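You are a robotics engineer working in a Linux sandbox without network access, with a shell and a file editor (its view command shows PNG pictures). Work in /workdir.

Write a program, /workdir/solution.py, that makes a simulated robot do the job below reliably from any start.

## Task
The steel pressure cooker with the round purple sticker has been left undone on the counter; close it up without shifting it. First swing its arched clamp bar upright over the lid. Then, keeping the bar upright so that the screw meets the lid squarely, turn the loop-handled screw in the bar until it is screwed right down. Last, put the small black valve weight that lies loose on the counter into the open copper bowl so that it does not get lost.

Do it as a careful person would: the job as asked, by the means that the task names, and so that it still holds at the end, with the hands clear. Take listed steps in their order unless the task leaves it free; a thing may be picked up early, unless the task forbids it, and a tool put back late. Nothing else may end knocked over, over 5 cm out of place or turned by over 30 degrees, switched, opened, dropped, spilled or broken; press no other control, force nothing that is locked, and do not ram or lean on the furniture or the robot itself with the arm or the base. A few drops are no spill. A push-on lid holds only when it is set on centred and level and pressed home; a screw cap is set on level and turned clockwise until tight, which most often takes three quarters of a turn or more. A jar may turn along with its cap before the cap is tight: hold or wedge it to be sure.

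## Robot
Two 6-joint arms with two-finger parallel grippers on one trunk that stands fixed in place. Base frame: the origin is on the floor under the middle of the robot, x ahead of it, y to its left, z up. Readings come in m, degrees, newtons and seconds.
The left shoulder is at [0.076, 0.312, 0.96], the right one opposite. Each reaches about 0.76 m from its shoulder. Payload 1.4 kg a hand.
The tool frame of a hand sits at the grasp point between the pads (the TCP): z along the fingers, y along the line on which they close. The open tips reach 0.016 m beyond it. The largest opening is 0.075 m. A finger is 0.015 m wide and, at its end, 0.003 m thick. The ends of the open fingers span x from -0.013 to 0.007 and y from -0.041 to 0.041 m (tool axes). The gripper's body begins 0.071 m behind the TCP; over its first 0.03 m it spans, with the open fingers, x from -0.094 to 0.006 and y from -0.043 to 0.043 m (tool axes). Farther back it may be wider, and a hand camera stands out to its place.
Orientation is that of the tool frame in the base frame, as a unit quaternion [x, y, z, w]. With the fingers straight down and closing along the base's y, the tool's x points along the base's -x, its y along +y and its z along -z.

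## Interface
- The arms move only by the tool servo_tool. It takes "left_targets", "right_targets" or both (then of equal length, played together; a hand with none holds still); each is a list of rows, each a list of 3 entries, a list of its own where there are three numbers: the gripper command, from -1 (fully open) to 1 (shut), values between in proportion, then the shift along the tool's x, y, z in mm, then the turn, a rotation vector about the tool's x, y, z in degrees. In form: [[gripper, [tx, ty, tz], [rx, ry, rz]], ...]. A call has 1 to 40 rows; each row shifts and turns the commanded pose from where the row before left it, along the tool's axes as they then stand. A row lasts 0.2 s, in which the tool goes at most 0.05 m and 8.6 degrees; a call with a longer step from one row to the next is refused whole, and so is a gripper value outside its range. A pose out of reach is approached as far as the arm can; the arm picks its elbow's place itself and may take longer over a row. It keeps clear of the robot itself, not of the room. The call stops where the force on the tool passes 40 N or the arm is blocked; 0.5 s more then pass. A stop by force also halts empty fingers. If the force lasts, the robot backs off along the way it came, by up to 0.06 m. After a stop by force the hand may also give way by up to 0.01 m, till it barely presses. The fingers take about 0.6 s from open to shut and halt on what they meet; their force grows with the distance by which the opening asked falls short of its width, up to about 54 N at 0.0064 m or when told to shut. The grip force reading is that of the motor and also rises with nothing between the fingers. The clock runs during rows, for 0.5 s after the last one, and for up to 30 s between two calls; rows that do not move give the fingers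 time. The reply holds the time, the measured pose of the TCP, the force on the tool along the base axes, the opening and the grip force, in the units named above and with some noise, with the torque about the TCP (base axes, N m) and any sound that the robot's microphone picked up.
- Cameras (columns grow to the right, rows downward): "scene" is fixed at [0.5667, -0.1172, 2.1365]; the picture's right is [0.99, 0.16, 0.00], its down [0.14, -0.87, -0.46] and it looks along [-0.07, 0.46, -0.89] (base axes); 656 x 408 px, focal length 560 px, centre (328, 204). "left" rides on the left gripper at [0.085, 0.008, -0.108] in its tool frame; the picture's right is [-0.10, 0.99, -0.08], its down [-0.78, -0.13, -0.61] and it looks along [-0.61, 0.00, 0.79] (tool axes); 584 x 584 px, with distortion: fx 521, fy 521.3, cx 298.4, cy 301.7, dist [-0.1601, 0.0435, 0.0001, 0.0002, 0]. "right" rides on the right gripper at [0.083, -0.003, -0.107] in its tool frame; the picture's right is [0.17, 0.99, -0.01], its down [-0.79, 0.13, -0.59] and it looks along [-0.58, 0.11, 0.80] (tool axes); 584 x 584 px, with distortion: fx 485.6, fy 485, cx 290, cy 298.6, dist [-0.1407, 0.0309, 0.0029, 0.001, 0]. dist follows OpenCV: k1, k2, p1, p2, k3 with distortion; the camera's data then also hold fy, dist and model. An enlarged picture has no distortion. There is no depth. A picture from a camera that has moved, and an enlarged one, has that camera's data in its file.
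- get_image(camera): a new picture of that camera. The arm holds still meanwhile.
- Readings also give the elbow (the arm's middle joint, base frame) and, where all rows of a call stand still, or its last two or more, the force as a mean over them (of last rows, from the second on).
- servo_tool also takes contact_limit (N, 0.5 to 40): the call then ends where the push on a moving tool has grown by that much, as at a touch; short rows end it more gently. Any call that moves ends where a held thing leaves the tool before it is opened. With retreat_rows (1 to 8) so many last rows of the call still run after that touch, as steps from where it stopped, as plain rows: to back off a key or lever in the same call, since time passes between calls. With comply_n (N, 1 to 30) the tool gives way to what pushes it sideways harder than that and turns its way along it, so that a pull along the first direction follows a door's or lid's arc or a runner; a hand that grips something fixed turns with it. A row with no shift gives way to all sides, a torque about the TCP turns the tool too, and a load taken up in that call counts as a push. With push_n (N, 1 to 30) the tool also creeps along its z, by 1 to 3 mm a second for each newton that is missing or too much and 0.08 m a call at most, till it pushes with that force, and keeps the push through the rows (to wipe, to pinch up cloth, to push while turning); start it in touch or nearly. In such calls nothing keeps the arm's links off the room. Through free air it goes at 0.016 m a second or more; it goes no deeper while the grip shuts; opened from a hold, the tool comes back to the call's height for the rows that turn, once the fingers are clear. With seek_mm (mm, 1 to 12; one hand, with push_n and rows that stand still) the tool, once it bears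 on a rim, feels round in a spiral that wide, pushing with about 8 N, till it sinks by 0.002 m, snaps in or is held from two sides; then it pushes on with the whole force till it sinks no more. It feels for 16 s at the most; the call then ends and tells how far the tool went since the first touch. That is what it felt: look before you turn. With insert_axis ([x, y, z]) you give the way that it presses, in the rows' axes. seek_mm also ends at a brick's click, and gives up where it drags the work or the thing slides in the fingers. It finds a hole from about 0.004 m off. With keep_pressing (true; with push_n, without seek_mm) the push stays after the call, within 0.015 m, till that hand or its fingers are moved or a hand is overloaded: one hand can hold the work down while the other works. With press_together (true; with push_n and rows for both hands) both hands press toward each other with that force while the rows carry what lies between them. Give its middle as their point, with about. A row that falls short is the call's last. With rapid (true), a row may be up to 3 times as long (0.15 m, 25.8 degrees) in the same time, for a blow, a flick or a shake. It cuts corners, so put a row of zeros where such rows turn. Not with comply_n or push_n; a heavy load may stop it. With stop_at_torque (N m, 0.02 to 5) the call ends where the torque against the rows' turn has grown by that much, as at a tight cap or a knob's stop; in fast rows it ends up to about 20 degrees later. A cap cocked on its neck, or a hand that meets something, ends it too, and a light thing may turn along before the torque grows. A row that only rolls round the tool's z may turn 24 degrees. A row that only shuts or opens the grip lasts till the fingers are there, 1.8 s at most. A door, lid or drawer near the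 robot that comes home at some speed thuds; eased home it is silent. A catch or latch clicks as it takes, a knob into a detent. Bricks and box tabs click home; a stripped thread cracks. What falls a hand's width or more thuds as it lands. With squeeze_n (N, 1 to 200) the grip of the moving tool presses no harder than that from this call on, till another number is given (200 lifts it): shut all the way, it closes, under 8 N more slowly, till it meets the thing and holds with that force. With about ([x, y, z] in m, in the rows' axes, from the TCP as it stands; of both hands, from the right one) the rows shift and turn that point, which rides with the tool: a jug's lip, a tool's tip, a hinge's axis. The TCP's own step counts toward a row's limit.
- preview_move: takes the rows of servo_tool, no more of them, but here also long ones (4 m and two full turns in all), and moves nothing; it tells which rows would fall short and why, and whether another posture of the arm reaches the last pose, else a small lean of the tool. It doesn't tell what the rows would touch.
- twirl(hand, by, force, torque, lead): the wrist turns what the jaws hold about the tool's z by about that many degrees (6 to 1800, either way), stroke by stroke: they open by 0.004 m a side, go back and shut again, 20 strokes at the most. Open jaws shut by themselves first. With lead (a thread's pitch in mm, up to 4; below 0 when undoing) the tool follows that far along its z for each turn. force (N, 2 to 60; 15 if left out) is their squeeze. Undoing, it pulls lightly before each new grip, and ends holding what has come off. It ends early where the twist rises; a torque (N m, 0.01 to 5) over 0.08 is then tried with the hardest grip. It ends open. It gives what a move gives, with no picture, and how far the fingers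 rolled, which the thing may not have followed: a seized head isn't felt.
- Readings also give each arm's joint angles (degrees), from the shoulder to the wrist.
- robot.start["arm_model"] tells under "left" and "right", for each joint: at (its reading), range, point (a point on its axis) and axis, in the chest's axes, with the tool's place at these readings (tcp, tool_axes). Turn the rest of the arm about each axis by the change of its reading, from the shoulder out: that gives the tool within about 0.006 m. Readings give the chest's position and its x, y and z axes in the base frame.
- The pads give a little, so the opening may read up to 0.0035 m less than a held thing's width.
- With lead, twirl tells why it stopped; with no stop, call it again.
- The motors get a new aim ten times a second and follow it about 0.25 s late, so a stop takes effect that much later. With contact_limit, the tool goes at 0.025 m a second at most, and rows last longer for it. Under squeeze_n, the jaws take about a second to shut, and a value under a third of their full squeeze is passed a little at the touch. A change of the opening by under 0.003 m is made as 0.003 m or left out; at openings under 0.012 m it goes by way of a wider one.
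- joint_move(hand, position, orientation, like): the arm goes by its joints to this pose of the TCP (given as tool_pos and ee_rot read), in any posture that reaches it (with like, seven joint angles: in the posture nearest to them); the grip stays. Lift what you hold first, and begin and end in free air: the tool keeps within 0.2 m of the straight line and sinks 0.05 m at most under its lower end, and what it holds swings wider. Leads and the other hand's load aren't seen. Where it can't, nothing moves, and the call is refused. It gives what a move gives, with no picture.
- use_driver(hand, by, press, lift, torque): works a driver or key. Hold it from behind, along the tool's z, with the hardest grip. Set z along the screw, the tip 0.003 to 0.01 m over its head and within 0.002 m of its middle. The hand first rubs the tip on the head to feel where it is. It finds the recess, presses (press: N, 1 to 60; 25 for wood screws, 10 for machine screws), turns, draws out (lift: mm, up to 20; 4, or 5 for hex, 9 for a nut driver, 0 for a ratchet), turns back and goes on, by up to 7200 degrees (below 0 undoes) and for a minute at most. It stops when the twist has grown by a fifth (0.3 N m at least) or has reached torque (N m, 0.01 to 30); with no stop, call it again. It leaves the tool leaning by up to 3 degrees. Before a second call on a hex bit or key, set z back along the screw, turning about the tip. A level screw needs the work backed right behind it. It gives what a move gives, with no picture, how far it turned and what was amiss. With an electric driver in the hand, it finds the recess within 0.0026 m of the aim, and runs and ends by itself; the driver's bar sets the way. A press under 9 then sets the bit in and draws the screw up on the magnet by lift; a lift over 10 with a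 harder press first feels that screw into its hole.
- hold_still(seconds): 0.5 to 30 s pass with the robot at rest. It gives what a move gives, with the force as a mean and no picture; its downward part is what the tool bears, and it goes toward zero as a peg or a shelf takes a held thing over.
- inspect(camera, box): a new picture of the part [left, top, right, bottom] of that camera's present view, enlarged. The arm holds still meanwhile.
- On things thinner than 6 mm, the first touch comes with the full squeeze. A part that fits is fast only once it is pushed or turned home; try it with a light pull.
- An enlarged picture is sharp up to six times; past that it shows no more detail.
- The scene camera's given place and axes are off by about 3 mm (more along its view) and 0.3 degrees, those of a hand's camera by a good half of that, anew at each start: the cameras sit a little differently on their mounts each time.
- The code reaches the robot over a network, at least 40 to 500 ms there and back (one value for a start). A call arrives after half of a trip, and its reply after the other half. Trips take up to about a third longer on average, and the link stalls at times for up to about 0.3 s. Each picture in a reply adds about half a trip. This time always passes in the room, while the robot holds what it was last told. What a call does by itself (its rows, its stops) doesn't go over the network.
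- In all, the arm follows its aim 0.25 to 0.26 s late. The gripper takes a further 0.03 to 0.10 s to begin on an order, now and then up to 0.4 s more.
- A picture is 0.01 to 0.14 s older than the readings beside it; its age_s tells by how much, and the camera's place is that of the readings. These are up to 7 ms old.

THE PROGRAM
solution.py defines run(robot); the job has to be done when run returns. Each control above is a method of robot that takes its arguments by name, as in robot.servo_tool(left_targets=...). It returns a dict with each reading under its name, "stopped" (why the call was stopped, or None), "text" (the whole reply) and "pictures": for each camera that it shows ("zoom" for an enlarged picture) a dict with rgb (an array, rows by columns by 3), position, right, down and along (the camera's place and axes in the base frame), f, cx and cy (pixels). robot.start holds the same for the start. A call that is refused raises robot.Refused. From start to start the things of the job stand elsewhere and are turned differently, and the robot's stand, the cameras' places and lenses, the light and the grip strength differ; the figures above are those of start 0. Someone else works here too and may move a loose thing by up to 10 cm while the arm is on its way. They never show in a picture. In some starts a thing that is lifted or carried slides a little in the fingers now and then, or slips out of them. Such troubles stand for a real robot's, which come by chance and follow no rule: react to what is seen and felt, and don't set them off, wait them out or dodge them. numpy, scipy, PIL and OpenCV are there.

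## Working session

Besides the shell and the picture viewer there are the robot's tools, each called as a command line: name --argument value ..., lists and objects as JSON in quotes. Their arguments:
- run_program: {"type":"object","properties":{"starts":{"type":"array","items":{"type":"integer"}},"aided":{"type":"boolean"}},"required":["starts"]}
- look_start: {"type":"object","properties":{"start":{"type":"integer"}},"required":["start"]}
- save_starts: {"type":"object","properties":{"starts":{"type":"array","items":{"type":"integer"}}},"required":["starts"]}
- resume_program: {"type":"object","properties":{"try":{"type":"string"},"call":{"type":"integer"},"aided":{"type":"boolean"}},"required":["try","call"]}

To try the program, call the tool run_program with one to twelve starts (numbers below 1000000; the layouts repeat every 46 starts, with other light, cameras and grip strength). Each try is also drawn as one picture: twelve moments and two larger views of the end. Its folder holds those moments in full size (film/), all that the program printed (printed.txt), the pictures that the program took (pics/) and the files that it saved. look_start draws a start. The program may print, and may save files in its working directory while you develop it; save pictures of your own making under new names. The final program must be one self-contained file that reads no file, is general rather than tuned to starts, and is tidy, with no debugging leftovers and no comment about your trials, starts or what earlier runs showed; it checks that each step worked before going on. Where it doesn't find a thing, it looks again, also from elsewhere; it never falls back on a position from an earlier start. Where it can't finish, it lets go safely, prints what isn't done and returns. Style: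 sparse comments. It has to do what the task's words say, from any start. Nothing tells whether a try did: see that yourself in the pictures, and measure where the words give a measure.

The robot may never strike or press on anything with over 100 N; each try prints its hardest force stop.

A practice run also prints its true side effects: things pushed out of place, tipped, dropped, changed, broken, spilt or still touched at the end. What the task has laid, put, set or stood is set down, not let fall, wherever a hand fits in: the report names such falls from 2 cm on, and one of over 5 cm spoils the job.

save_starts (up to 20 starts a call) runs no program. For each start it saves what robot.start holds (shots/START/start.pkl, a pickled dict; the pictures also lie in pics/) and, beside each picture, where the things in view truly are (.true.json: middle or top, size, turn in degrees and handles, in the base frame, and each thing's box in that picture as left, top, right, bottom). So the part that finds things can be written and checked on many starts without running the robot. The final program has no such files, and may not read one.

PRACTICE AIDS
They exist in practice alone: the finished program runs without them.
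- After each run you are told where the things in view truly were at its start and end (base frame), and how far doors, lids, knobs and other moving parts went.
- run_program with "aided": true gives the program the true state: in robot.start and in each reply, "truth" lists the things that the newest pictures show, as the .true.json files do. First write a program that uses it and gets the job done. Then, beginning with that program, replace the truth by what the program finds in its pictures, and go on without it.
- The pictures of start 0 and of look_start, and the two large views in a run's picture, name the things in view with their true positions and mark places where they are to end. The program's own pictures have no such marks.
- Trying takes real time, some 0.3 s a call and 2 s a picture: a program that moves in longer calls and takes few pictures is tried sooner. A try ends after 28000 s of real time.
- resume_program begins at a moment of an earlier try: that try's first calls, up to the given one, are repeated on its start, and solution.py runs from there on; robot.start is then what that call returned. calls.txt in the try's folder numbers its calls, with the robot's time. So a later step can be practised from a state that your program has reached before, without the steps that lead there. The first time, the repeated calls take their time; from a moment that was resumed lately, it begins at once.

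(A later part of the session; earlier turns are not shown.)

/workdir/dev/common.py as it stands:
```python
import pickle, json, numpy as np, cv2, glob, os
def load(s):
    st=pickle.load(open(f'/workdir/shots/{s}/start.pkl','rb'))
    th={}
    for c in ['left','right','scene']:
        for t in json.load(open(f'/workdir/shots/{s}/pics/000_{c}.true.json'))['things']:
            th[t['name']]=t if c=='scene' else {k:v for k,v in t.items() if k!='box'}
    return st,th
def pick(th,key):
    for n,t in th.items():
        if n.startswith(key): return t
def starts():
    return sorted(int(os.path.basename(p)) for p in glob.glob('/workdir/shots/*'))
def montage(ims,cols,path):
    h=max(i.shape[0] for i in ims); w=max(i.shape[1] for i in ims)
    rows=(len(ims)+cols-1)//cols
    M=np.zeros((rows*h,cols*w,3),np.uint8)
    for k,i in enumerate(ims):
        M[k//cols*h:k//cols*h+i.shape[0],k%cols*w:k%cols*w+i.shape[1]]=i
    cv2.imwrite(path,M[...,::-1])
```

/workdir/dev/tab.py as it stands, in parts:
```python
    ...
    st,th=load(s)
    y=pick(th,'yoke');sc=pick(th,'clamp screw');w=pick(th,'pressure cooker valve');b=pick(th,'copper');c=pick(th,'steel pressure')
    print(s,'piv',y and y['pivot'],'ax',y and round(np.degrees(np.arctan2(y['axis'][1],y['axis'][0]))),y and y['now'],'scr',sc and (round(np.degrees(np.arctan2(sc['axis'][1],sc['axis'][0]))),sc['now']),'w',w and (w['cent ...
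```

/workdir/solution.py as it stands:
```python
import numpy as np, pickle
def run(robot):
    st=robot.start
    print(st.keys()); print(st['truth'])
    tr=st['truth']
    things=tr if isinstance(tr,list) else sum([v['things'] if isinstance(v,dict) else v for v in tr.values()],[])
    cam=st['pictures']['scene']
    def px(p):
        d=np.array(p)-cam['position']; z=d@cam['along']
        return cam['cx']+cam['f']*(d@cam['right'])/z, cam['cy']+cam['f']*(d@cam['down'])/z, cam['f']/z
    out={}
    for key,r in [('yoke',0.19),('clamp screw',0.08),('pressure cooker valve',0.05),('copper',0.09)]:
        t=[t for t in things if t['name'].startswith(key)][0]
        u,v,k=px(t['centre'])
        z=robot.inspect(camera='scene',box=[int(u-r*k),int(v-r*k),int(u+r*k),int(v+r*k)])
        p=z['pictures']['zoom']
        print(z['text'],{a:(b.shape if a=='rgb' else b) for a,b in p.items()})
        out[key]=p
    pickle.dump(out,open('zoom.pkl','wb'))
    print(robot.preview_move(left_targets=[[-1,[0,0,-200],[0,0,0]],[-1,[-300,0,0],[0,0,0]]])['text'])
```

View /workdir/tmp/a.png

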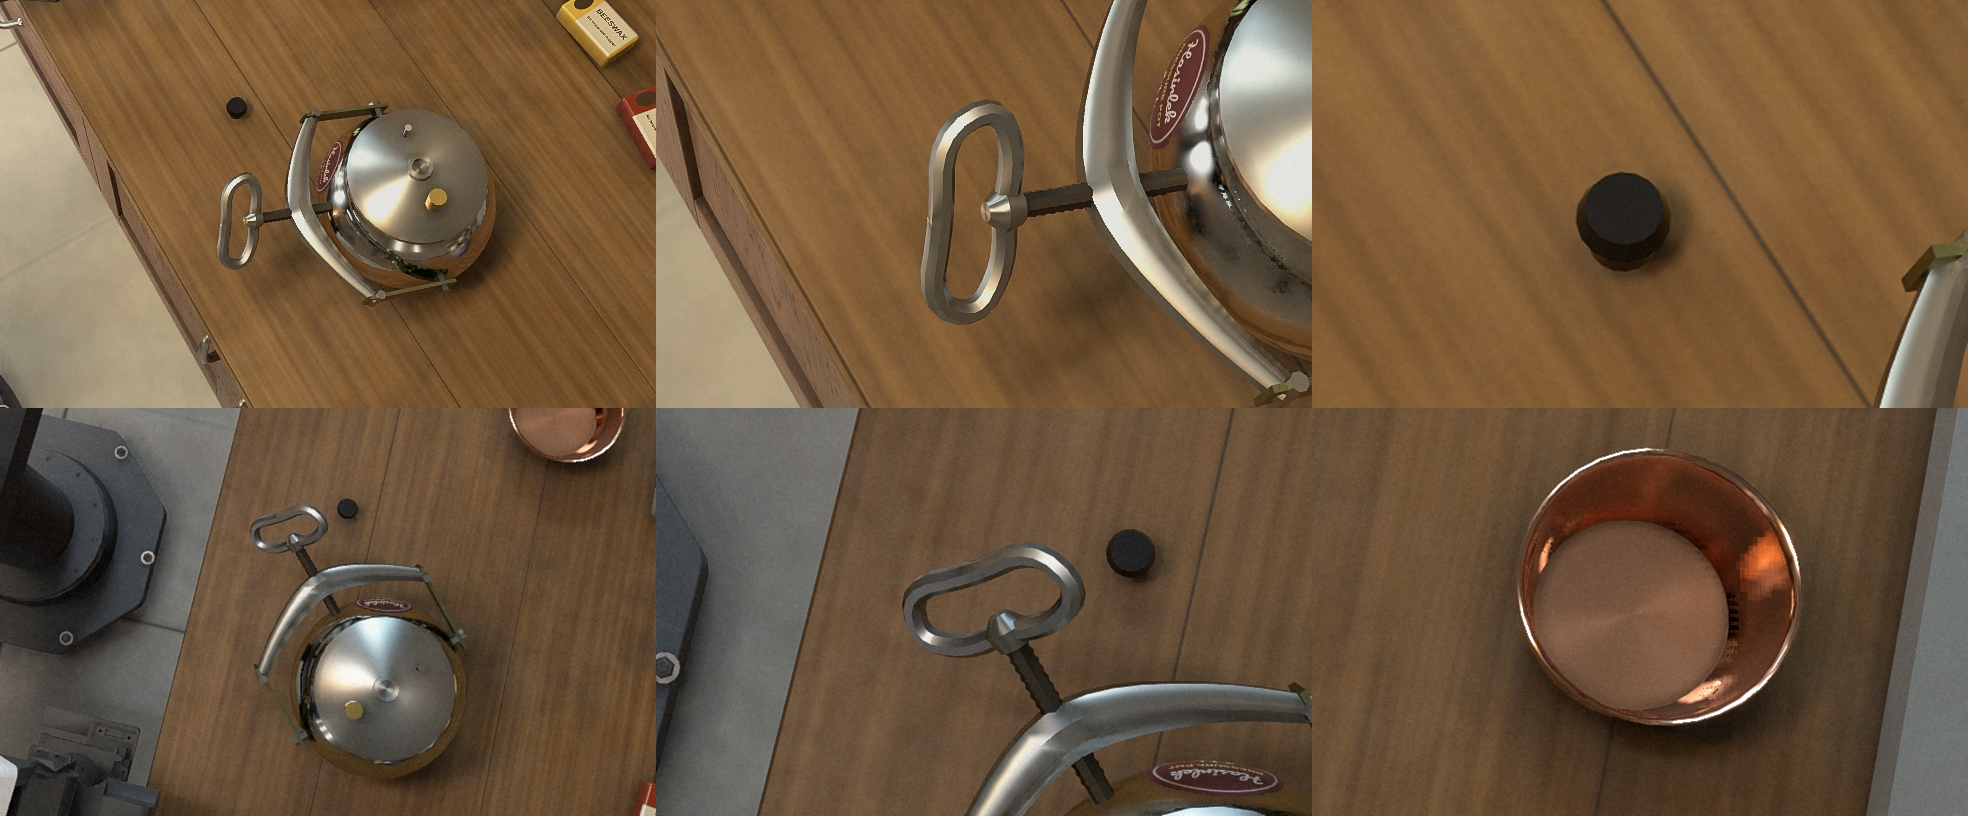

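View /workdir/runs/005_start0/film.png

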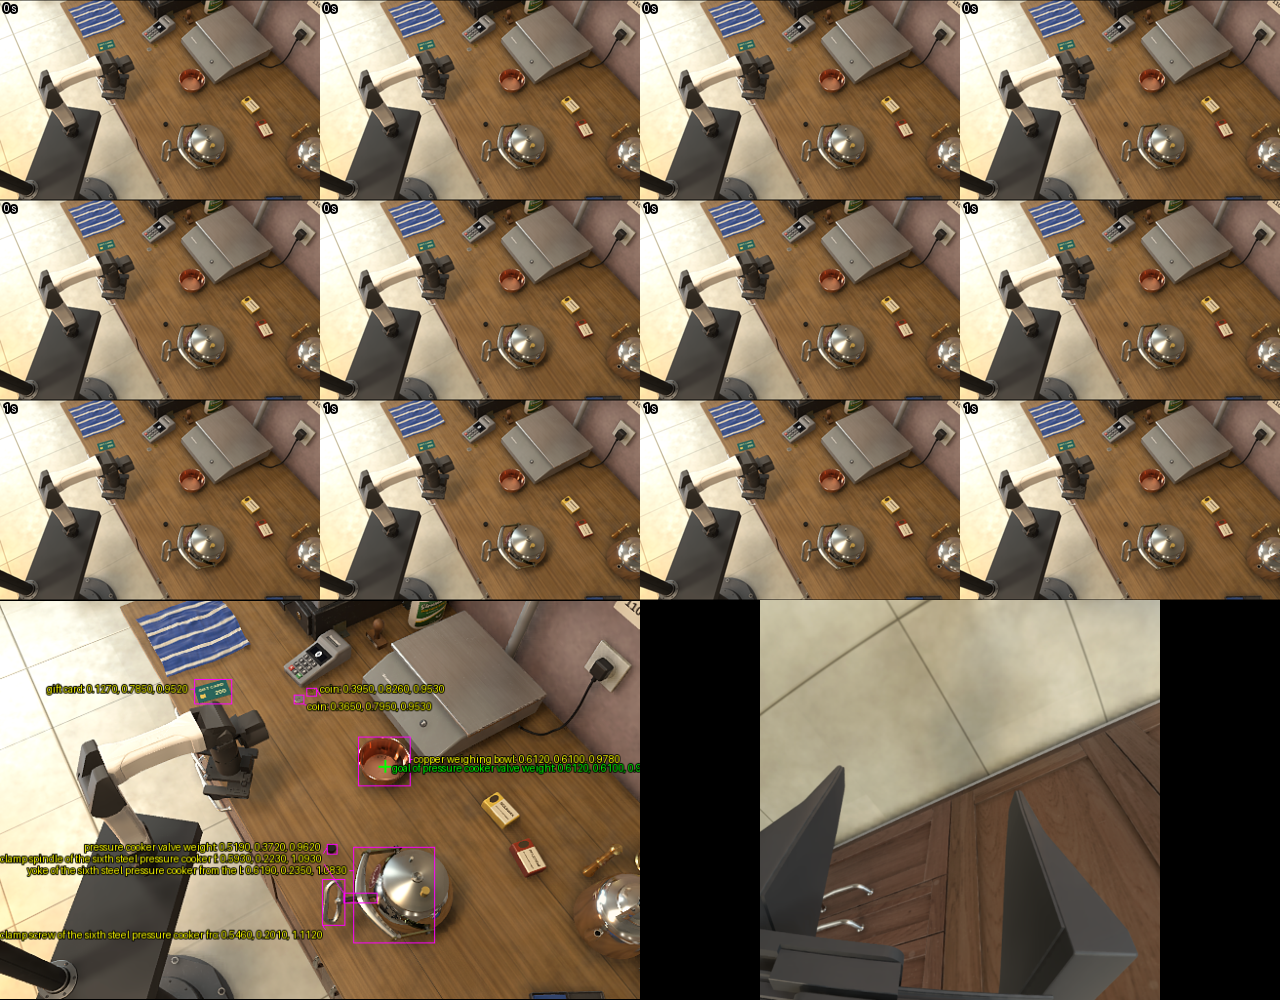

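```bash
cd /workdir/dev; cat > kin.py <<'E'
import numpy as np
from scipy.spatial.transform import Rotation as Rot
UP=np.array([0,0,1.])
def unit(v):
    v=np.asarray(v,float); return v/np.linalg.norm(v)
def rot(axis,deg):
    return Rot.from_rotvec(unit(axis)*np.radians(deg)).as_matrix()
def heading(deg):
    return np.array([np.cos(np.radians(deg)),np.sin(np.radians(deg)),0])
def bearing(v):
    return np.degrees(np.arctan2(v[1],v[0]))
def wrap(a,p=360):
    return (a+p/2)%p-p/2
def attitude(yaw,pitch,roll=0):
    z=heading(yaw)*np.cos(np.radians(pitch))-UP*np.sin(np.radians(pitch))
    y=heading(yaw+90)
    return np.column_stack([np.cross(y,z),y,z])@rot(UP,roll)
def fk(m,q):
    R=np.eye(3);t=np.zeros(3)
    for a,p,d in zip(m['axis'],m['point'],np.array(q)-m['at']):
        if np.any(a):
            r=rot(a,d); t=t+R@(p-r@p); R=R@r
    return R@m['tcp']+t+[0,0,.96],R@np.array(m['tool_axes']).T
LO=np.array([-148,-88,2,-88,2,-118]);HI=np.array([173,118,175,88,178,118])
def ik(side,p,R):
    sg=1 if side=='left' else -1
    w=p-R@[0.0440,0,0.1663]-[0.06,0.3*sg,0.96]
    az=bearing(w); e=heading(az); n=heading(az+90); z=R[:,2]
    tilt=np.degrees(np.arctan2(z@e,z[2]))%360
    side_=np.degrees(np.arcsin(np.clip(z@n,-1,1)))
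    t=np.radians(tilt)
    x0=e*np.cos(t)-UP*np.sin(t)
    roll=np.degrees(np.arctan2(np.cross(x0,R[:,0])@z,x0@R[:,0]))
    r=w@e-0.02-0.074*np.sin(t); h=w[2]-0.074*np.cos(t)
    a,b=0.264,0.2522
    d=np.hypot(r,h)
    c=np.clip((d*d-a*a-b*b)/(2*a*b),-1,1); el=np.arccos(c)
    q2=np.degrees(np.arctan2(r,h)-np.arctan2(b*np.sin(el),a+b*np.cos(el)))
    q3=np.degrees(el)+13.76
    q=np.array([-sg*az,q2,q3,tilt-q2-q3,90+sg*side_,-sg*roll])
    return q,a+b-d
def ok(side,p,R,m=2,ext=0.004):
    q,e=ik(side,p,R)
    return e>ext and np.all(q>LO+m) and np.all(q<HI-m)
if __name__=='__main__':
    from common import *
    np.set_printoptions(precision=3,suppress=True,linewidth=200)
    st,th=load(0)
    for side in ('left','right'):
        m=st['arm_model'][side]
        for q in (m['at'],[20,40,0,60,-20,60,70],[-30,10,0,90,30,130,-100]):
            print(side,q,ik(side,*fk(m,q)))
    for s in range(46):
        st,th=load(s)
        y=pick(th,'yoke');sc=pick(th,'clamp screw');w=pick(th,'pressure cooker valve');b=pick(th,'copper')
        piv=np.array(y['pivot']);L=np.linalg.norm(np.array(sc['centre'])-piv)
        top=piv+UP*L
        out=[]
        for side,sg in(('left',1),('right',-1)):
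            base=np.array([.06,.3*sg,.96])
            def pr(p):
                az=bearing(p-base)
                g=[k for k in range(-60,91,2) if ok(side,p,attitude(az,k))]
                return (g[0],g[-1]) if g else None
            az=bearing(top-base)
            out.append((side[0],pr(top),int(wrap(bearing(-np.array(sc['axis']))-az)),'w',(pr(np.array(w['centre'])) or [0,None])[1],'b',(pr(np.array(b['centre'])) or [0,None])[1]))
        z0=w['foot_top_z'][0]
        print(s,'L/z %.4f'%(L/z0),'b/z %.4f'%(b['size'][0]/z0),'%.3f'%L,*[str(o).replace("'",'').replace(',','') for o in out if o[1] or o[4]])
E
python3 kin.py
```

```text
left [-36.18, 1.38, 0.0, 90.81, 87.66, 89.65, -35.83] (array([-36.181,   1.386,  90.795,  87.676,  89.653, -35.826]), np.float64(0.11224817838527301))
left [20, 40, 0, 60, -20, 60, 70] (array([ 19.995,  39.999,  59.984, -19.976,  60.004,  69.997]), np.float64(0.04140833915690573))
left [-30, 10, 0, 90, 30, 130, -100] (array([-30.008,   9.992,  90.006,  30.008, 130.002, -99.998]), np.float64(0.11004714316267927))
right [-0.27, 26.77, 0.0, 93.3, 59.65, 89.4, -0.23] (array([-0.264, 26.779, 93.282, 59.656, 89.403, -0.229]), np.float64(0.11931437958914848))
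right [20, 40, 0, 60, -20, 60, 70] (array([ 20.   ,  40.009,  59.981, -19.993,  59.998,  70.   ]), np.float64(0.041402440658298345))
right [-30, 10, 0, 90, 30, 130, -100] (array([-29.992,  10.008,  90.001,  29.988, 130.002, -99.996]), np.float64(0.1100324835770849))
0 L/z 0.1901 b/z 0.1334 0.181 (l (-56 4) 27 w 80 b 42)
1 L/z 0.1893 b/z 0.1325 0.167 (l (-30 44) 64 w 90 b 50)
2 L/z 0.1925 b/z 0.1337 0.166 (l (-48 14) 55 w 34 b 18) (r (-54 8) 4 w None b None)
3 L/z 0.1895 b/z 0.1331 0.158 (l (-44 4) 81 w 52 b 24) (r (-30 34) 29 w 20 b None)
4 L/z 0.1902 b/z 0.1335 0.177 (l (-50 -8) -6 w 62 b 28) (r (-44 20) -60 w 54 b None)
5 L/z 0.1927 b/z 0.1350 0.158 (l (-38 22) 23 w 34 b 62) (r (-24 46) -33 w 44 b 36)
6 L/z 0.1910 b/z 0.1334 0.165 (l (-32 34) 86 w 90 b 40) (r (-30 40) 22 w 78 b 4)
7 L/z 0.1916 b/z 0.1334 0.165 (l (-54 8) 25 w 66 b 12) (r (-58 10) -25 w 42 b None)
8 L/z 0.1888 b/z 0.1316 0.158 (l (-28 38) 46 w 90 b 34) (r (-24 48) -17 w 68 b 12)
9 L/z 0.1928 b/z 0.1342 0.178 (l (-38 38) 36 w 90 b 56)
10 L/z 0.1888 b/z 0.1326 0.177 (l (-60 0) -6 w 78 b 32) (r (-60 -2) -58 w 30 b None)
11 L/z 0.1891 b/z 0.1321 0.180 (l (-42 28) 67 w 90 b 54)
12 L/z 0.1885 b/z 0.1314 0.159 (l (-50 8) 66 w 64 b 16) (r (-52 10) 17 w 34 b None)
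13 L/z 0.1931 b/z 0.1344 0.183 (l (-42 -20) 1 w 46 b 24) (r (-58 -6) -48 w None b None)
14 L/z 0.1923 b/z 0.1347 0.161 (l (-56 14) 13 w 78 b 20) (r (-56 14) -37 w 44 b None)
15 L/z 0.1891 b/z 0.1324 0.184 (l (-60 -4) 53 w 76 b 40)
16 L/z 0.1912 b/z 0.1340 0.184 (l None 40 w 68 b 8) (r (-48 14) -11 w 44 b None)
17 L/z 0.1906 b/z 0.1335 0.160 (l (-46 6) 17 w 40 b 12) (r (-36 26) -33 w 24 b None)
18 L/z 0.1921 b/z 0.1342 0.162 (l (-42 18) 64 w 68 b 32) (r (-34 26) 10 w 26 b None)
19 L/z 0.1883 b/z 0.1318 0.176 (l (-46 -12) 32 w 22 b 22) (r (-60 4) -18 w None b None)
20 L/z 0.1912 b/z 0.1338 0.184 (l (-44 26) 45 w 74 b 28)
21 L/z 0.1915 b/z 0.1333 0.165 (l (-52 6) 24 w 66 b 20) (r (-48 12) -26 w 34 b None)
22 L/z 0.1921 b/z 0.1335 0.186 (l None 22 w 30 b 38) (r (-48 16) -28 w 38 b 14)
23 L/z 0.1921 b/z 0.1341 0.178 (l None 34 w 18 b 18) (r (-60 2) -14 w -6 b None)
24 L/z 0.1921 b/z 0.1349 0.182 (l (-60 -6) -7 w 50 b 20) (r (-36 -26) -58 w -4 b None)
25 L/z 0.1932 b/z 0.1351 0.160 (l (-54 14) 22 w 70 b 42) (r (-44 18) -28 w 40 b None)
26 L/z 0.1888 b/z 0.1318 0.161 (l (-42 18) 45 w 82 b 48) (r (-46 4) -5 w 12 b None)
27 L/z 0.1903 b/z 0.1336 0.179 (l (-60 0) 21 w 72 b 38) (r (-60 -4) -30 w 16 b None)
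28 L/z 0.1925 b/z 0.1343 0.176 (l (-38 32) 27 w 90 b 52)
29 L/z 0.1899 b/z 0.1331 0.167 (l (-60 10) -15 w 48 b 24) (r (-56 6) -67 w None b None)
30 L/z 0.1905 b/z 0.1335 0.181 (l (-60 0) 76 w 80 b 34) (r (-54 -10) 24 w 32 b None)
31 L/z 0.1883 b/z 0.1320 0.161 (l (-34 28) 98 w 90 b 54) (r (-26 50) 35 w 88 b 6)
32 L/z 0.1919 b/z 0.1347 0.161 (l (-40 0) -26 w 56 b 4) (r (-34 28) -77 w 44 b None)
33 L/z 0.1895 b/z 0.1328 0.164 (r (-28 52) -69 w 80 b 36)
34 L/z 0.1905 b/z 0.1329 0.162 (l (-26 50) 24 w 86 b 46)
35 L/z 0.1914 b/z 0.1343 0.178 (l (-46 16) 37 w 44 b 74)
36 L/z 0.1915 b/z 0.1345 0.177 (l (-58 -2) 37 w 40 b 30) (r (-48 14) -16 w None b None)
37 L/z 0.1908 b/z 0.1332 0.181 (l (-46 -16) 28 w 62 b 48)
38 L/z 0.1894 b/z 0.1324 0.183 (l (-60 -8) -16 w 80 b 26) (r (-48 16) -74 w 64 b 8)
39 L/z 0.1903 b/z 0.1330 0.166 (l (-38 -8) -12 w 48 b 16) (r (-34 30) -64 w 44 b None)
40 L/z 0.1921 b/z 0.1345 0.164 (l (-48 4) 62 w 54 b 20) (r (-40 -4) 14 w None b None)
41 L/z 0.1896 b/z 0.1321 0.179 (l (-40 30) 65 w 78 b 64)
42 L/z 0.1919 b/z 0.1347 0.184 (l (-60 -2) -9 w 24 b 42)
43 L/z 0.1905 b/z 0.1333 0.186 (l (-50 14) 63 w 56 b 24)
44 L/z 0.1900 b/z 0.1333 0.184 (l (-46 -20) -25 w 56 b 20) (r None -75 w 34 b None)
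45 L/z 0.1912 b/z 0.1345 0.176 (l (-56 -4) 19 w 58 b 4) (r (-52 8) -32 w 12 b None)
```

```bash
cd /workdir; pip list 2>/dev/null | head -40
cd dev; sed '/^if __name__/,$d' kin.py > lib0.py; cat >> lib0.py <<'E'
import pickle
np.set_printoptions(precision=4,suppress=True,linewidth=200)
def project(cam,P):
    d=np.asarray(P,float)-cam['position']; z=d@cam['along']
    return np.stack([cam['cx']+cam['f']*(d@cam['right'])/z, cam['cy']+cam.get('fy',cam['f'])*(d@cam['down'])/z],-1)
class Arm:
    def __init__(s,robot,side):
        s.robot,s.side=robot,side
        s.read(robot.start); s.p,s.R=s.pos.copy(),s.axes.copy(); s.grip=-1
    def read(s,r):
        s.last=r
        s.pos=np.array(r[s.side+'_tool_pos']); s.axes=Rot.from_quat(r[s.side+'_ee_rot']).as_matrix()
        s.force=np.array(r[s.side+'_contact_force']); s.gap=r[s.side+'_finger_gap']; s.q=np.delete(r[s.side+'_joint angles'],2)
    def rows(s,poses,step,turn):
        rows=[];p0,R0=s.p,s.R
        for p1,R1 in poses:
            rv=Rot.from_matrix(R0.T@R1).as_rotvec()
            n=int(max(1,np.ceil(np.linalg.norm(p1-p0)/step),np.ceil(np.degrees(np.linalg.norm(rv))/turn)))
            R=R0
            for i in range(n):
                rows.append([s.grip,(R.T@(p1-p0)/n*1000).tolist(),np.degrees(rv/n).tolist()])
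                R=R@Rot.from_rotvec(rv/n).as_matrix()
            p0,R0=p1,R1
        return rows
    def follow(s,poses,step=0.03,turn=8,**kw):
        rows=s.rows(poses,step,turn)
        for i in range(0,len(rows),40):
            r=s.robot.servo_tool(**{s.side+'_targets':rows[i:i+40]},**kw); s.read(r)
            if r['stopped']:
                print('STOP',r['stopped']); s.p,s.R=s.pos.copy(),s.axes.copy(); return False
        s.p,s.R=np.array(poses[-1][0]),poses[-1][1]
        return True
    def go(s,p,R=None,**kw):
        return s.follow([(np.array(p,float),s.R if R is None else R)],**kw)
    def jaws(s,g,**kw):
        s.grip=g; s.read(s.robot.servo_tool(**{s.side+'_targets':[[g,[0,0,0],[0,0,0]]]},**kw))
    def show(s,tag=''):
        print(tag,'t %.1f'%s.last['time'],'err mm',np.round((s.pos-s.p)*1000,1),'rot',np.round(Rot.from_matrix(s.axes@s.R.T).as_rotvec(degrees=True),1),'F',s.force,'gap',s.gap)
def zoom(robot,P,r):
    cam=robot.start['pictures']['scene']
    u,v=project(cam,P);k=r*cam['f']/((np.array(P)-cam['position'])@cam['along'])
    return robot.inspect(camera='scene',box=[int(max(0,u-k)),int(max(0,v-k)),int(min(656,u+k)),int(min(408,v+k))])
E
cat > e1.py <<'E'
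def run(robot):
    A=Arm(robot,'left'); out=[]
    e=heading(0)
    A.go(A.p+[-0.03,0,0.12]); A.show('up')
    print(A.last.keys(),A.last.get('pictures',{}).keys()); print(A.last['text'])
    for i in range(3):
        A.go(A.p); A.show('zero')
    A.go([0.38,0.25,1.2],attitude(-10,30)); A.show('ready')
    P=np.array([0.62,0.2,1.15])
    A.go(P,attitude(0,0)); A.show('h')
    for i in range(3):
        A.go(A.p); A.show('zero')
    for g in (-1,1):
        A.jaws(g)
        for roll in (0,90):
            A.go(P,attitude(0,0,roll)); A.show('roll')
            for c,r in ((P-[0.09,0,0],0.13),(P-[0.03,0,0],0.06)):
                z=zoom(robot,c,r); out.append((z['pictures']['zoom'],A.pos,A.axes))
        out.append((robot.get_image(camera='left')['pictures']['left'],A.pos,A.axes))
    for d in np.eye(3):
        for k in (1,1,1,-1,-1,-1):
            A.go(A.p+d*k*0.004); A.show(str(d*k))
    pickle.dump(out,open('out.pkl','wb'))
E
cat lib0.py e1.py > ../solution.py
```

```text
(no output)
```

run_program --starts '[4]' --aided true

```text
start 4: the program ran to its end; ended at 38 s after 43 calls; force stops 0; side effects: none; picture: runs/006_start4/film.png
truly, at the start (base frame, m): yoke of the sixth steel pressure cooker from the l middle [0.559, -0.075, 1.056], turned to 70.0 degrees (shut 0.0, open 70.0); clamp screw of the sixth steel pressure cooker fro middle [0.503, -0.019, 1.084], turned to 1023.1 degrees (shut 0.0, open 1080.0); pressure cooker valve weight middle [0.553, 0.037, 0.938], turned 75.0 degrees; copper weighing bowl middle [0.749, 0.194, 0.954], turned -3.0 degrees; steel pressure cooker middle [0.621, -0.136, 1.001], turned -135.0 degrees; clamp spindle of the sixth steel pressure cooker f middle [0.539, -0.055, 1.066],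 slid to 0.0146 (shut 0.0, open 0.017); pressure cooker lid middle [0.621, -0.136, 1.093], turned -135.0 degrees; right stock cupboard door middle [0.472, -0.4, 0.527], turned to 0.0 degrees (shut 0.0, open 108.0); coin middle [0.696, 0.458, 0.93], turned -89.0 degrees
truly, at the end (base frame, m): yoke of the sixth steel pressure cooker from the l middle [0.559, -0.075, 1.056], turned to 70.0 degrees (shut 0.0, open 70.0); clamp screw of the sixth steel pressure cooker fro middle [0.503, -0.019, 1.084], turned to 1023.1 degrees (shut 0.0, open 1080.0); pressure cooker valve weight middle [0.553, 0.037, 0.938], turned 75.0 degrees; copper weighing bowl middle [0.749, 0.194, 0.954], turned -3.0 degrees; clamp spindle of the sixth steel pressure cooker f middle [0.539, -0.055, 1.066], slid to 0.0146 (shut 0.0, open 0.017); shop scale tare button middle [0.903, 0.199, 0.995], slid to -0.0 (shut 0.0, open 0.002); coin middle [0.696, 0.458, 0.93], turned -89.0 degrees; pressure cooker lid middle [0.621, -0.136, 1.093], turned -135.0 degrees; coin middle [0.737, 0.464, 0.93], turned -89.0 degrees; steel pressure cooker middle [0.621, -0.136, 1.001], turned -135.0 degrees; card reader enter key middle [0.726, 0.509, 0.954], slid to -0.0 (shut 0.0, open 0.002); card reader five key middle [0.756, 0.531, 0.96], slid to -0.0 (shut 0.0, open 0.002); card reader cancel key middle [0.72, 0.542, 0.954], slid to -0.0 (shut 0.0, open 0.002); right stock cupboard door middle [0.472, -0.4, 0.527], turned to 0.0 degrees (shut 0.0, open 108.0); card reader middle [0.798, 0.537, 0.956], turned -81.0 degrees; beeswax bar middle [0.944, -0.045, 0.943], turned -82.0 degrees
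truly, parts that move: yoke of the sixth steel pressure cooker from the l turns from 0 (shut) to 70 (open) degrees: 70 at the start, 70 to 70 on the way, 70 at the end; clamp screw of the sixth steel pressure cooker fro turns from 0 (shut) to 1080 (open) degrees: 1023.1 at the start, 1023.1 to 1023.1 on the way, 1023.1 at the end; clamp spindle of the sixth steel pressure cooker f slides from 0 (shut) to 17 (open) mm: 14.6 at the start, 14.6 to 14.6 on the way, 14.6 at the end; right stock cupboard door turns from 0 (shut) to 108 (open) degrees: 0 at the start, 0 to 0 on the way, 0 at the end; shop scale tare button slides from 0 (shut) to 2 (open) mm: -0 at the start, -0 to -0 on the way, -0 at the end; card reader enter key slides from 0 (shut) to 2 (open) mm: -0 at the start, -0 to -0 on the way, -0 at the end; card reader five key slides from 0 (shut) to 2 (open) mm: -0 at the start, -0 to -0 on the way, -0 at the end; card reader cancel key slides from 0 (shut) to 2 (open) mm: -0 at the start, -0 to -0 on the way, -0 at the end
. ] F [-0.2 -0.1 -1.6] gap 0.075
zero t 3.9 err mm [-0.9 -0.9 -5.1] rot [0.  0.8 0. ] F [ 0.9  0.9 -1.9] gap 0.075
ready t 6.1 err mm [ 1.   0.6 -1.9] rot [-0.1  0.8  0.1] F [2.3 0.2 3.8] gap 0.075
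h t 8.5 err mm [-2.4 -0.8 -0.8] rot [0.1 0.5 0.1] F [-7.3  2.1 -2.4] gap 0.075
zero t 9.3 err mm [-2.5 -1.  -0.8] rot [0.  0.5 0.2] F [-5.2  1.7 -1.3] gap 0.075
zero t 10.1 err mm [-2.5 -1.  -0.8] rot [0.  0.5 0.2] F [-4.8  1.2 -1.7] gap 0.075
zero t 10.8 err mm [-2.5 -1.  -0.8] rot [0.  0.5 0.2] F [-4.4  1.9 -1.7] gap 0.075
roll t 12.4 err mm [-2.5 -1.  -0.8] rot [0.  0.5 0.2] F [-4.5  1.2 -0.8] gap 0.075
roll t 15.6 err mm [-0.6  2.1  6.1] rot [-0.4 -0.5 -0.1] F [ 4.3 -0.7  2.6] gap 0.075
roll t 20.1 err mm [ 1.7 -1.6 -5.1] rot [0.5 0.4 0. ] F [ 2.3 -1.3  0.1] gap 0.0
roll t 23.3 err mm [-0.9  1.6  5.6] rot [-0.3 -0.5 -0.2] F [0.8 0.5 1.8] gap 0.0
[1. 0. 0.] t 24.4 err mm [-2.1  0.9 -2.2] rot [ 0.   0.2 -0.2] F [-5.1  1.8 -1.5] gap 0.0
[1. 0. 0.] t 25.2 err mm [-2.4  1.4  1.8] rot [-0.2 -0.3 -0.1] F [-5.9  2.  -1.3] gap 0.0
[1. 0. 0.] t 26.2 err mm [-3.   0.1  2.3] rot [-0.2 -0.2 -0.1] F [-4.5  2.3 -3.7] gap 0.0
[-1. -0. -0.] t 27.0 err mm [ 0.5 -1.1  2. ] rot [-0.2 -0.1 -0.1] F [ 7.2 -2.5  0.5] gap 0.0
[-1. -0. -0.] t 27.7 err mm [ 3.5 -0.9 -4.9] rot [ 0.1  0.7 -0.2] F [ 5.6 -2.5  0.1] gap 0.0
[-1. -0. -0.] t 28.5 err mm [ 2.9  0.1 -5.9] rot [ 0.2  0.9 -0.2] F [ 5.  -1.5  0.3] gap 0.0
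[0. 1. 0.] t 29.3 err mm [ 2.8 -2.  -6.8] rot [ 0.2  1.  -0.1] F [ 4.2 -1.7  0.2] gap 0.0
[0. 1. 0.] t 30.1 err mm [ 3.  -3.1 -6.3] rot [ 0.2  1.  -0.1] F [ 4.4 -2.3  0.6] gap 0.0
[0. 1. 0.] t 30.9 err mm [ 3.1 -3.5 -6.9] rot [ 0.3  1.  -0. ] F [ 4.2 -2.8  0.2] gap 0.0
[-0. -1. -0.] t 31.6 err mm [ 2.8 -0.8 -7.1] rot [ 0.2  1.1 -0. ] F [ 2.2  0.  -1.8] gap 0.0
[-0. -1. -0.] t 32.4 err mm [ 2.2  1.7 -7.2] rot [ 0.2  1.1 -0. ] F [ 2.  -0.2 -0.8] gap 0.0
[-0. -1. -0.] t 33.2 err mm [ 0.6  0.3 -7.3] rot [ 0.3  1.1 -0.2] F [-4.7  2.2 -1.3] gap 0.0
[0. 0. 1.] t 34.0 err mm [ 1.1  0.5 -7.1] rot [ 0.1  0.7 -0.2] F [-0.1  1.3 -1.9] gap 0.0
[0. 0. 1.] t 34.7 err mm [ 1.6  0.  -9. ] rot [ 0.1  0.8 -0.2] F [-1.1  0.6 -2.5] gap 0.0
[0. 0. 1.] t 35.5 err mm [ 3.1  0.5 -8.3] rot [ 0.2  0.7 -0.2] F [ 0.1  0.3 -2.2] gap 0.0
[-0. -0. -1.] t 36.3 err mm [ 3.   0.3 -3.9] rot [ 0.1  0.6 -0.2] F [ 3.8 -0.8  0.3] gap 0.0
[-0. -0. -1.] t 37.1 err mm [ 2.3  0.3 -1.8] rot [ 0.   0.5 -0.2] F [ 3.9 -1.2  0.9] gap 0.0
[-0. -0. -1.] t 37.8 err mm [1.9 0.2 0.5] rot [ 0.   0.2 -0.2] F [ 3.  -0.6  2.2] gap 0.0
```

```bash
cd /workdir/dev; head -c 1500 ../runs/006_start4/printed.txt; ls ../runs/006_start4/pics | wc -l;  python3 -c "
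from common import *
from lib0 import project
o=pickle.load(open('/workdir/runs/006_start4/out.pkl','rb'))
ims=[]
for cam,p,R in o:
    im=cv2.convertScaleAbs((cam['rgb']/255.)**0.6*255)
    if 'dist' not in cam:
        for k in range(0,11):
            u=project(cam,p-R[:,2]*0.02*k); cv2.circle(im,(int(u[0]),int(u[1])),2,(255,0,0),-1)
        print(cam['f']/((p-cam['position'])@cam['along']))
    ims.append(im)
montage([ims[i] for i in (0,2,5,1,3,6)],3,'/workdir/tmp/a.png')
montage([ims[i] for i in (4,9)],2,'/workdir/tmp/b.png')
"
```

```text
up t 1.6 err mm [-0.4 -0.9 -5.4] rot [0.  0.7 0. ] F [ 0.9  0.1 -2.8] gap 0.075
dict_keys(['stopped', 'text', 'time', 'left_tool_pos', 'left_ee_rot', 'left_contact_force', 'left_torque', 'left_finger_gap', 'left_gripper_force', 'left_joint angles', 'left_elbow', 'right_tool_pos', 'right_ee_rot', 'right_contact_force', 'right_torque', 'right_finger_gap', 'right_gripper_force', 'right_joint angles', 'right_elbow', "left joints allow a turn about the tool's z of", 'chest position', 'chest axes', 'truth', 'pictures']) dict_keys([])
time: 1.6
left_tool_pos: [0.276, 0.3005, 0.9998]
left_ee_rot: [0.002, 1.0, 0.004, -0.004]
left_contact_force: [0.9, 0.1, -2.8]
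left_torque: [-0.02, -0.05, -0.03]
left_finger_gap: 0.075
left_gripper_force: 0.0
left_joint angles: [0.2, -2.1, 0.0, 102.3, 80.3, 90.5, 0.0]
left_elbow: [0.0701, 0.2999, 1.2239]
right_tool_pos: [0.3067, -0.2975, 0.8843]
right_ee_rot: [-0.005, 1.0, 0.003, 0.003]
right_contact_force: [-0.4, 0.7, 0.0]
right_torque: [-0.01, 0.0, -0.02]
right_finger_gap: 0.075
right_gripper_force: 0.0
right_joint angles: [0.4, 7.9, 0.0, 118.3, 53.4, 89.5, -0.3]
right_elbow: [0.116, -0.2998, 1.2211]
left joints allow a turn about the tool's z of: [120.0, -120.0]
chest position: [0.0001, -0.0, 0.9601]
chest axes: [[1.0, 0.0, 0.0], [0.0, 1.0, 0.0], [0.0, 0.0, 1.0]]
zero t 2.4 err mm [-0.9 -0.9 -5.1] rot [0.  0.8 0. ] F [-0.7  0.3 -2.2] gap 0.075
zero t 3.1 err mm [-0.9 -0.9 -5.1] rot [0.  0.8 0. ] F [-0.2 -0.1 -1.6] gap 0.075
zero t 3.9 err mm [-0.9 -26
1583.226744750495
3426.8058457855323
1594.24184475845
3450.647414420176
1576.453644823349
3412.1458493564724
1593.511623204581
3449.066890658931
```

View /workdir/tmp/a.png

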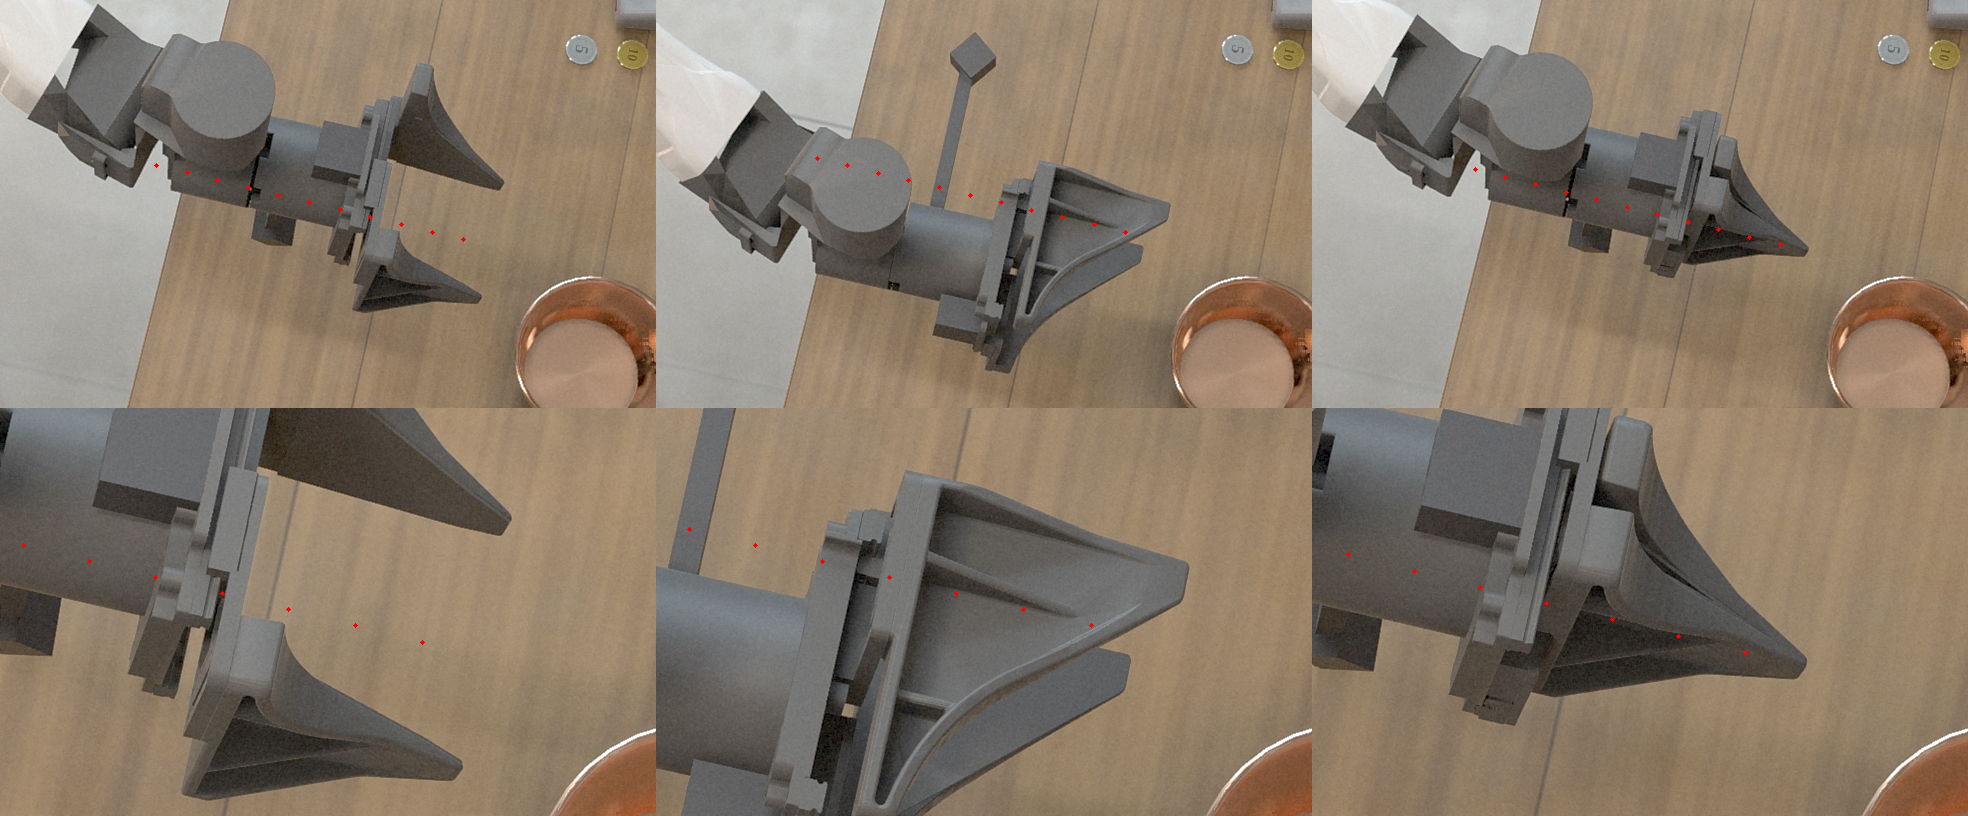

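```bash
cd /workdir/dev; cat > rect.py <<'E'
from common import *
from lib0 import *
ims=[]
for s in (0,4):
    z=pickle.load(open(f'/workdir/runs/005_start{s}/zoom.pkl','rb'))
    st,th=load(s); y=pick(th,'yoke'); sc=pick(th,'clamp screw')
    piv=np.array(y['pivot']); u=np.array(sc['centre'])-piv; S=np.linalg.norm(u)/0.1715; u=unit(u); a=unit(np.cross(UP,u))
    k=4000
    X,Y=np.meshgrid((np.arange(880)-440)/k,0.21-np.arange(920)/k)
    P=piv+S*(X[...,None]*a+Y[...,None]*u)
    im=None
    for key in ('yoke','clamp screw'):
        uv=project(z[key],P).astype(np.float32)
        i=cv2.remap(z[key]['rgb'],uv[...,0],uv[...,1],cv2.INTER_CUBIC)
        im=i if im is None else np.where(i.sum(-1,keepdims=True)>0,i,im)
    im=np.ascontiguousarray(im)
    for gx in range(-10,11):
        for gy in range(-2,21):
            cv2.circle(im,(440+gx*40,840-gy*40),2 if gx%5 or gy%5 else 4,(0,255,255),-1)
    ims.append(im)
montage(ims,2,'/workdir/tmp/a.png')
E
python3 rect.py
```

```text
(no output)
```

View /workdir/tmp/a.png

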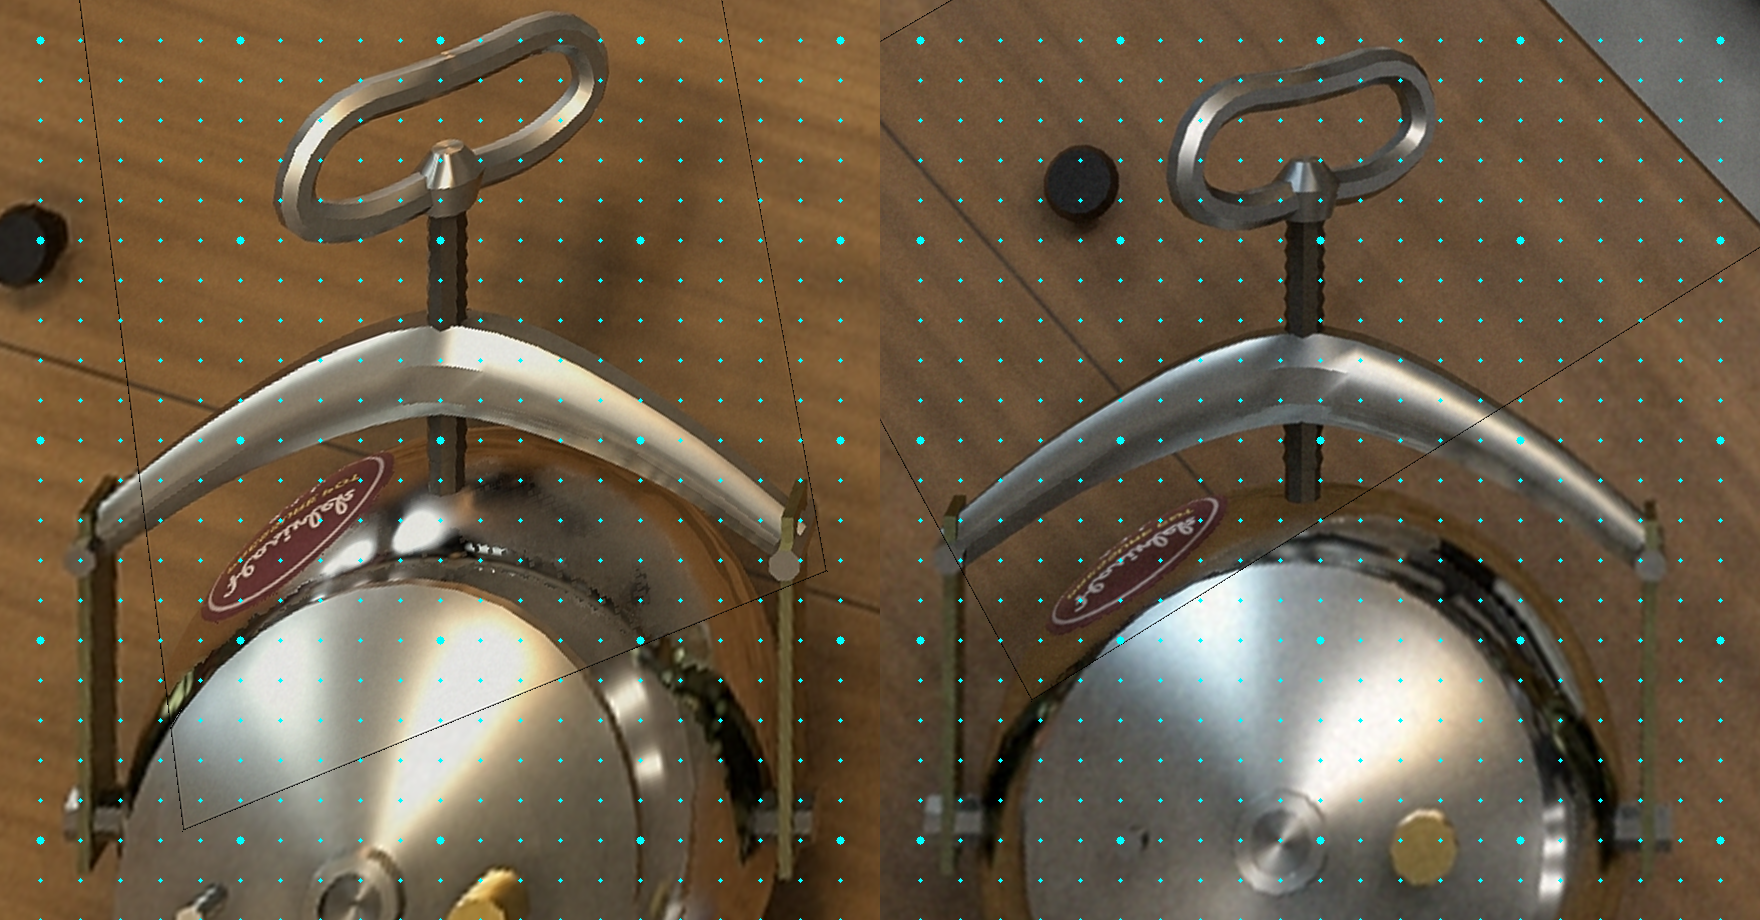

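```bash
cd /workdir/dev; cat >> lib0.py <<'E'
def thing(r,key):
    for t in r.get('truth',[]):
        if t['name'].startswith(key): return t
class Truth:
    def __init__(s,robot):
        s.robot=robot; s.set(robot.start); s.piv0=s.piv.copy()
        sc=thing(robot.start,'clamp screw'); s.S=np.linalg.norm(np.array(sc['centre'])-s.piv)/0.1715
        u=np.array(sc['centre'])-s.piv; u[2]=0; s.out=unit(u); s.ax=np.cross(UP,s.out)
    def set(s,r):
        y=thing(r,'yoke'); sc=thing(r,'clamp screw')
        if y: s.piv=np.array(y['pivot']); s.tilt=y['now']
        if sc: s.turn=sc['now']; s.loop=np.array(sc['centre'])
    def txt(s,r):
        s.set(r); return 'tilt %.1f turn %.1f shift %s'%(s.tilt,s.turn,np.round((s.piv-s.piv0)*1000))
    def pt(s,along,h,n,tilt):
        r=rot(s.ax,tilt)
        return s.piv+s.S*(along*s.ax+h*(r@UP))+n*(r@s.out)
E
cat > e2.py <<'E'
def run(robot):
    A=Arm(robot,'left'); T=Truth(robot)
    def show(tag): print(tag,T.txt(A.last),np.round((A.pos-A.p)*1000),A.force,A.gap)
    A.go(A.p+[-0.03,0,0.12]); A.go([0.3,0.3,1.2],attitude(0,30))
    sg=-np.sign(T.ax@(T.piv-[.06,.3,0])); yaw=bearing(-sg*T.ax)
    R0=attitude(yaw,20)
    def pose(t,back=0,n=0): 
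        R=rot(T.ax,t)@R0
        return T.pt(sg*0.06,0.092,n,t)-back*R[:,2],R
    print(ik('left',*pose(70,0.06)),ik('left',*pose(0)))
    A.go(*pose(70,0.08)); A.jaws(0.0); A.go(*pose(70),step=0.01); show('at')
    zoom(robot,A.p,0.12)
    for t in (65,60,55,50,45,40,35):
        A.go(*pose(t),step=0.005,turn=2); show(t)
    A.jaws(-1); A.read(robot.hold_still(seconds=2)); show('free')
    A.jaws(0)
    for t in (30,20,10,5,0,-5,-10,-13,-16,-19):
        A.go(*pose(t),step=0.005,turn=2); show(t)
    zoom(robot,A.p,0.12)
    A.jaws(-1); A.go(*pose(0)); show('rel')
    A.go(*pose(0,0.1)); A.read(robot.hold_still(seconds=2)); show('free')
    print(T.txt(zoom(robot,T.piv+UP*0.1,0.12)))
E
cat lib0.py e2.py > ../solution.py
```

```text
(no output)
```

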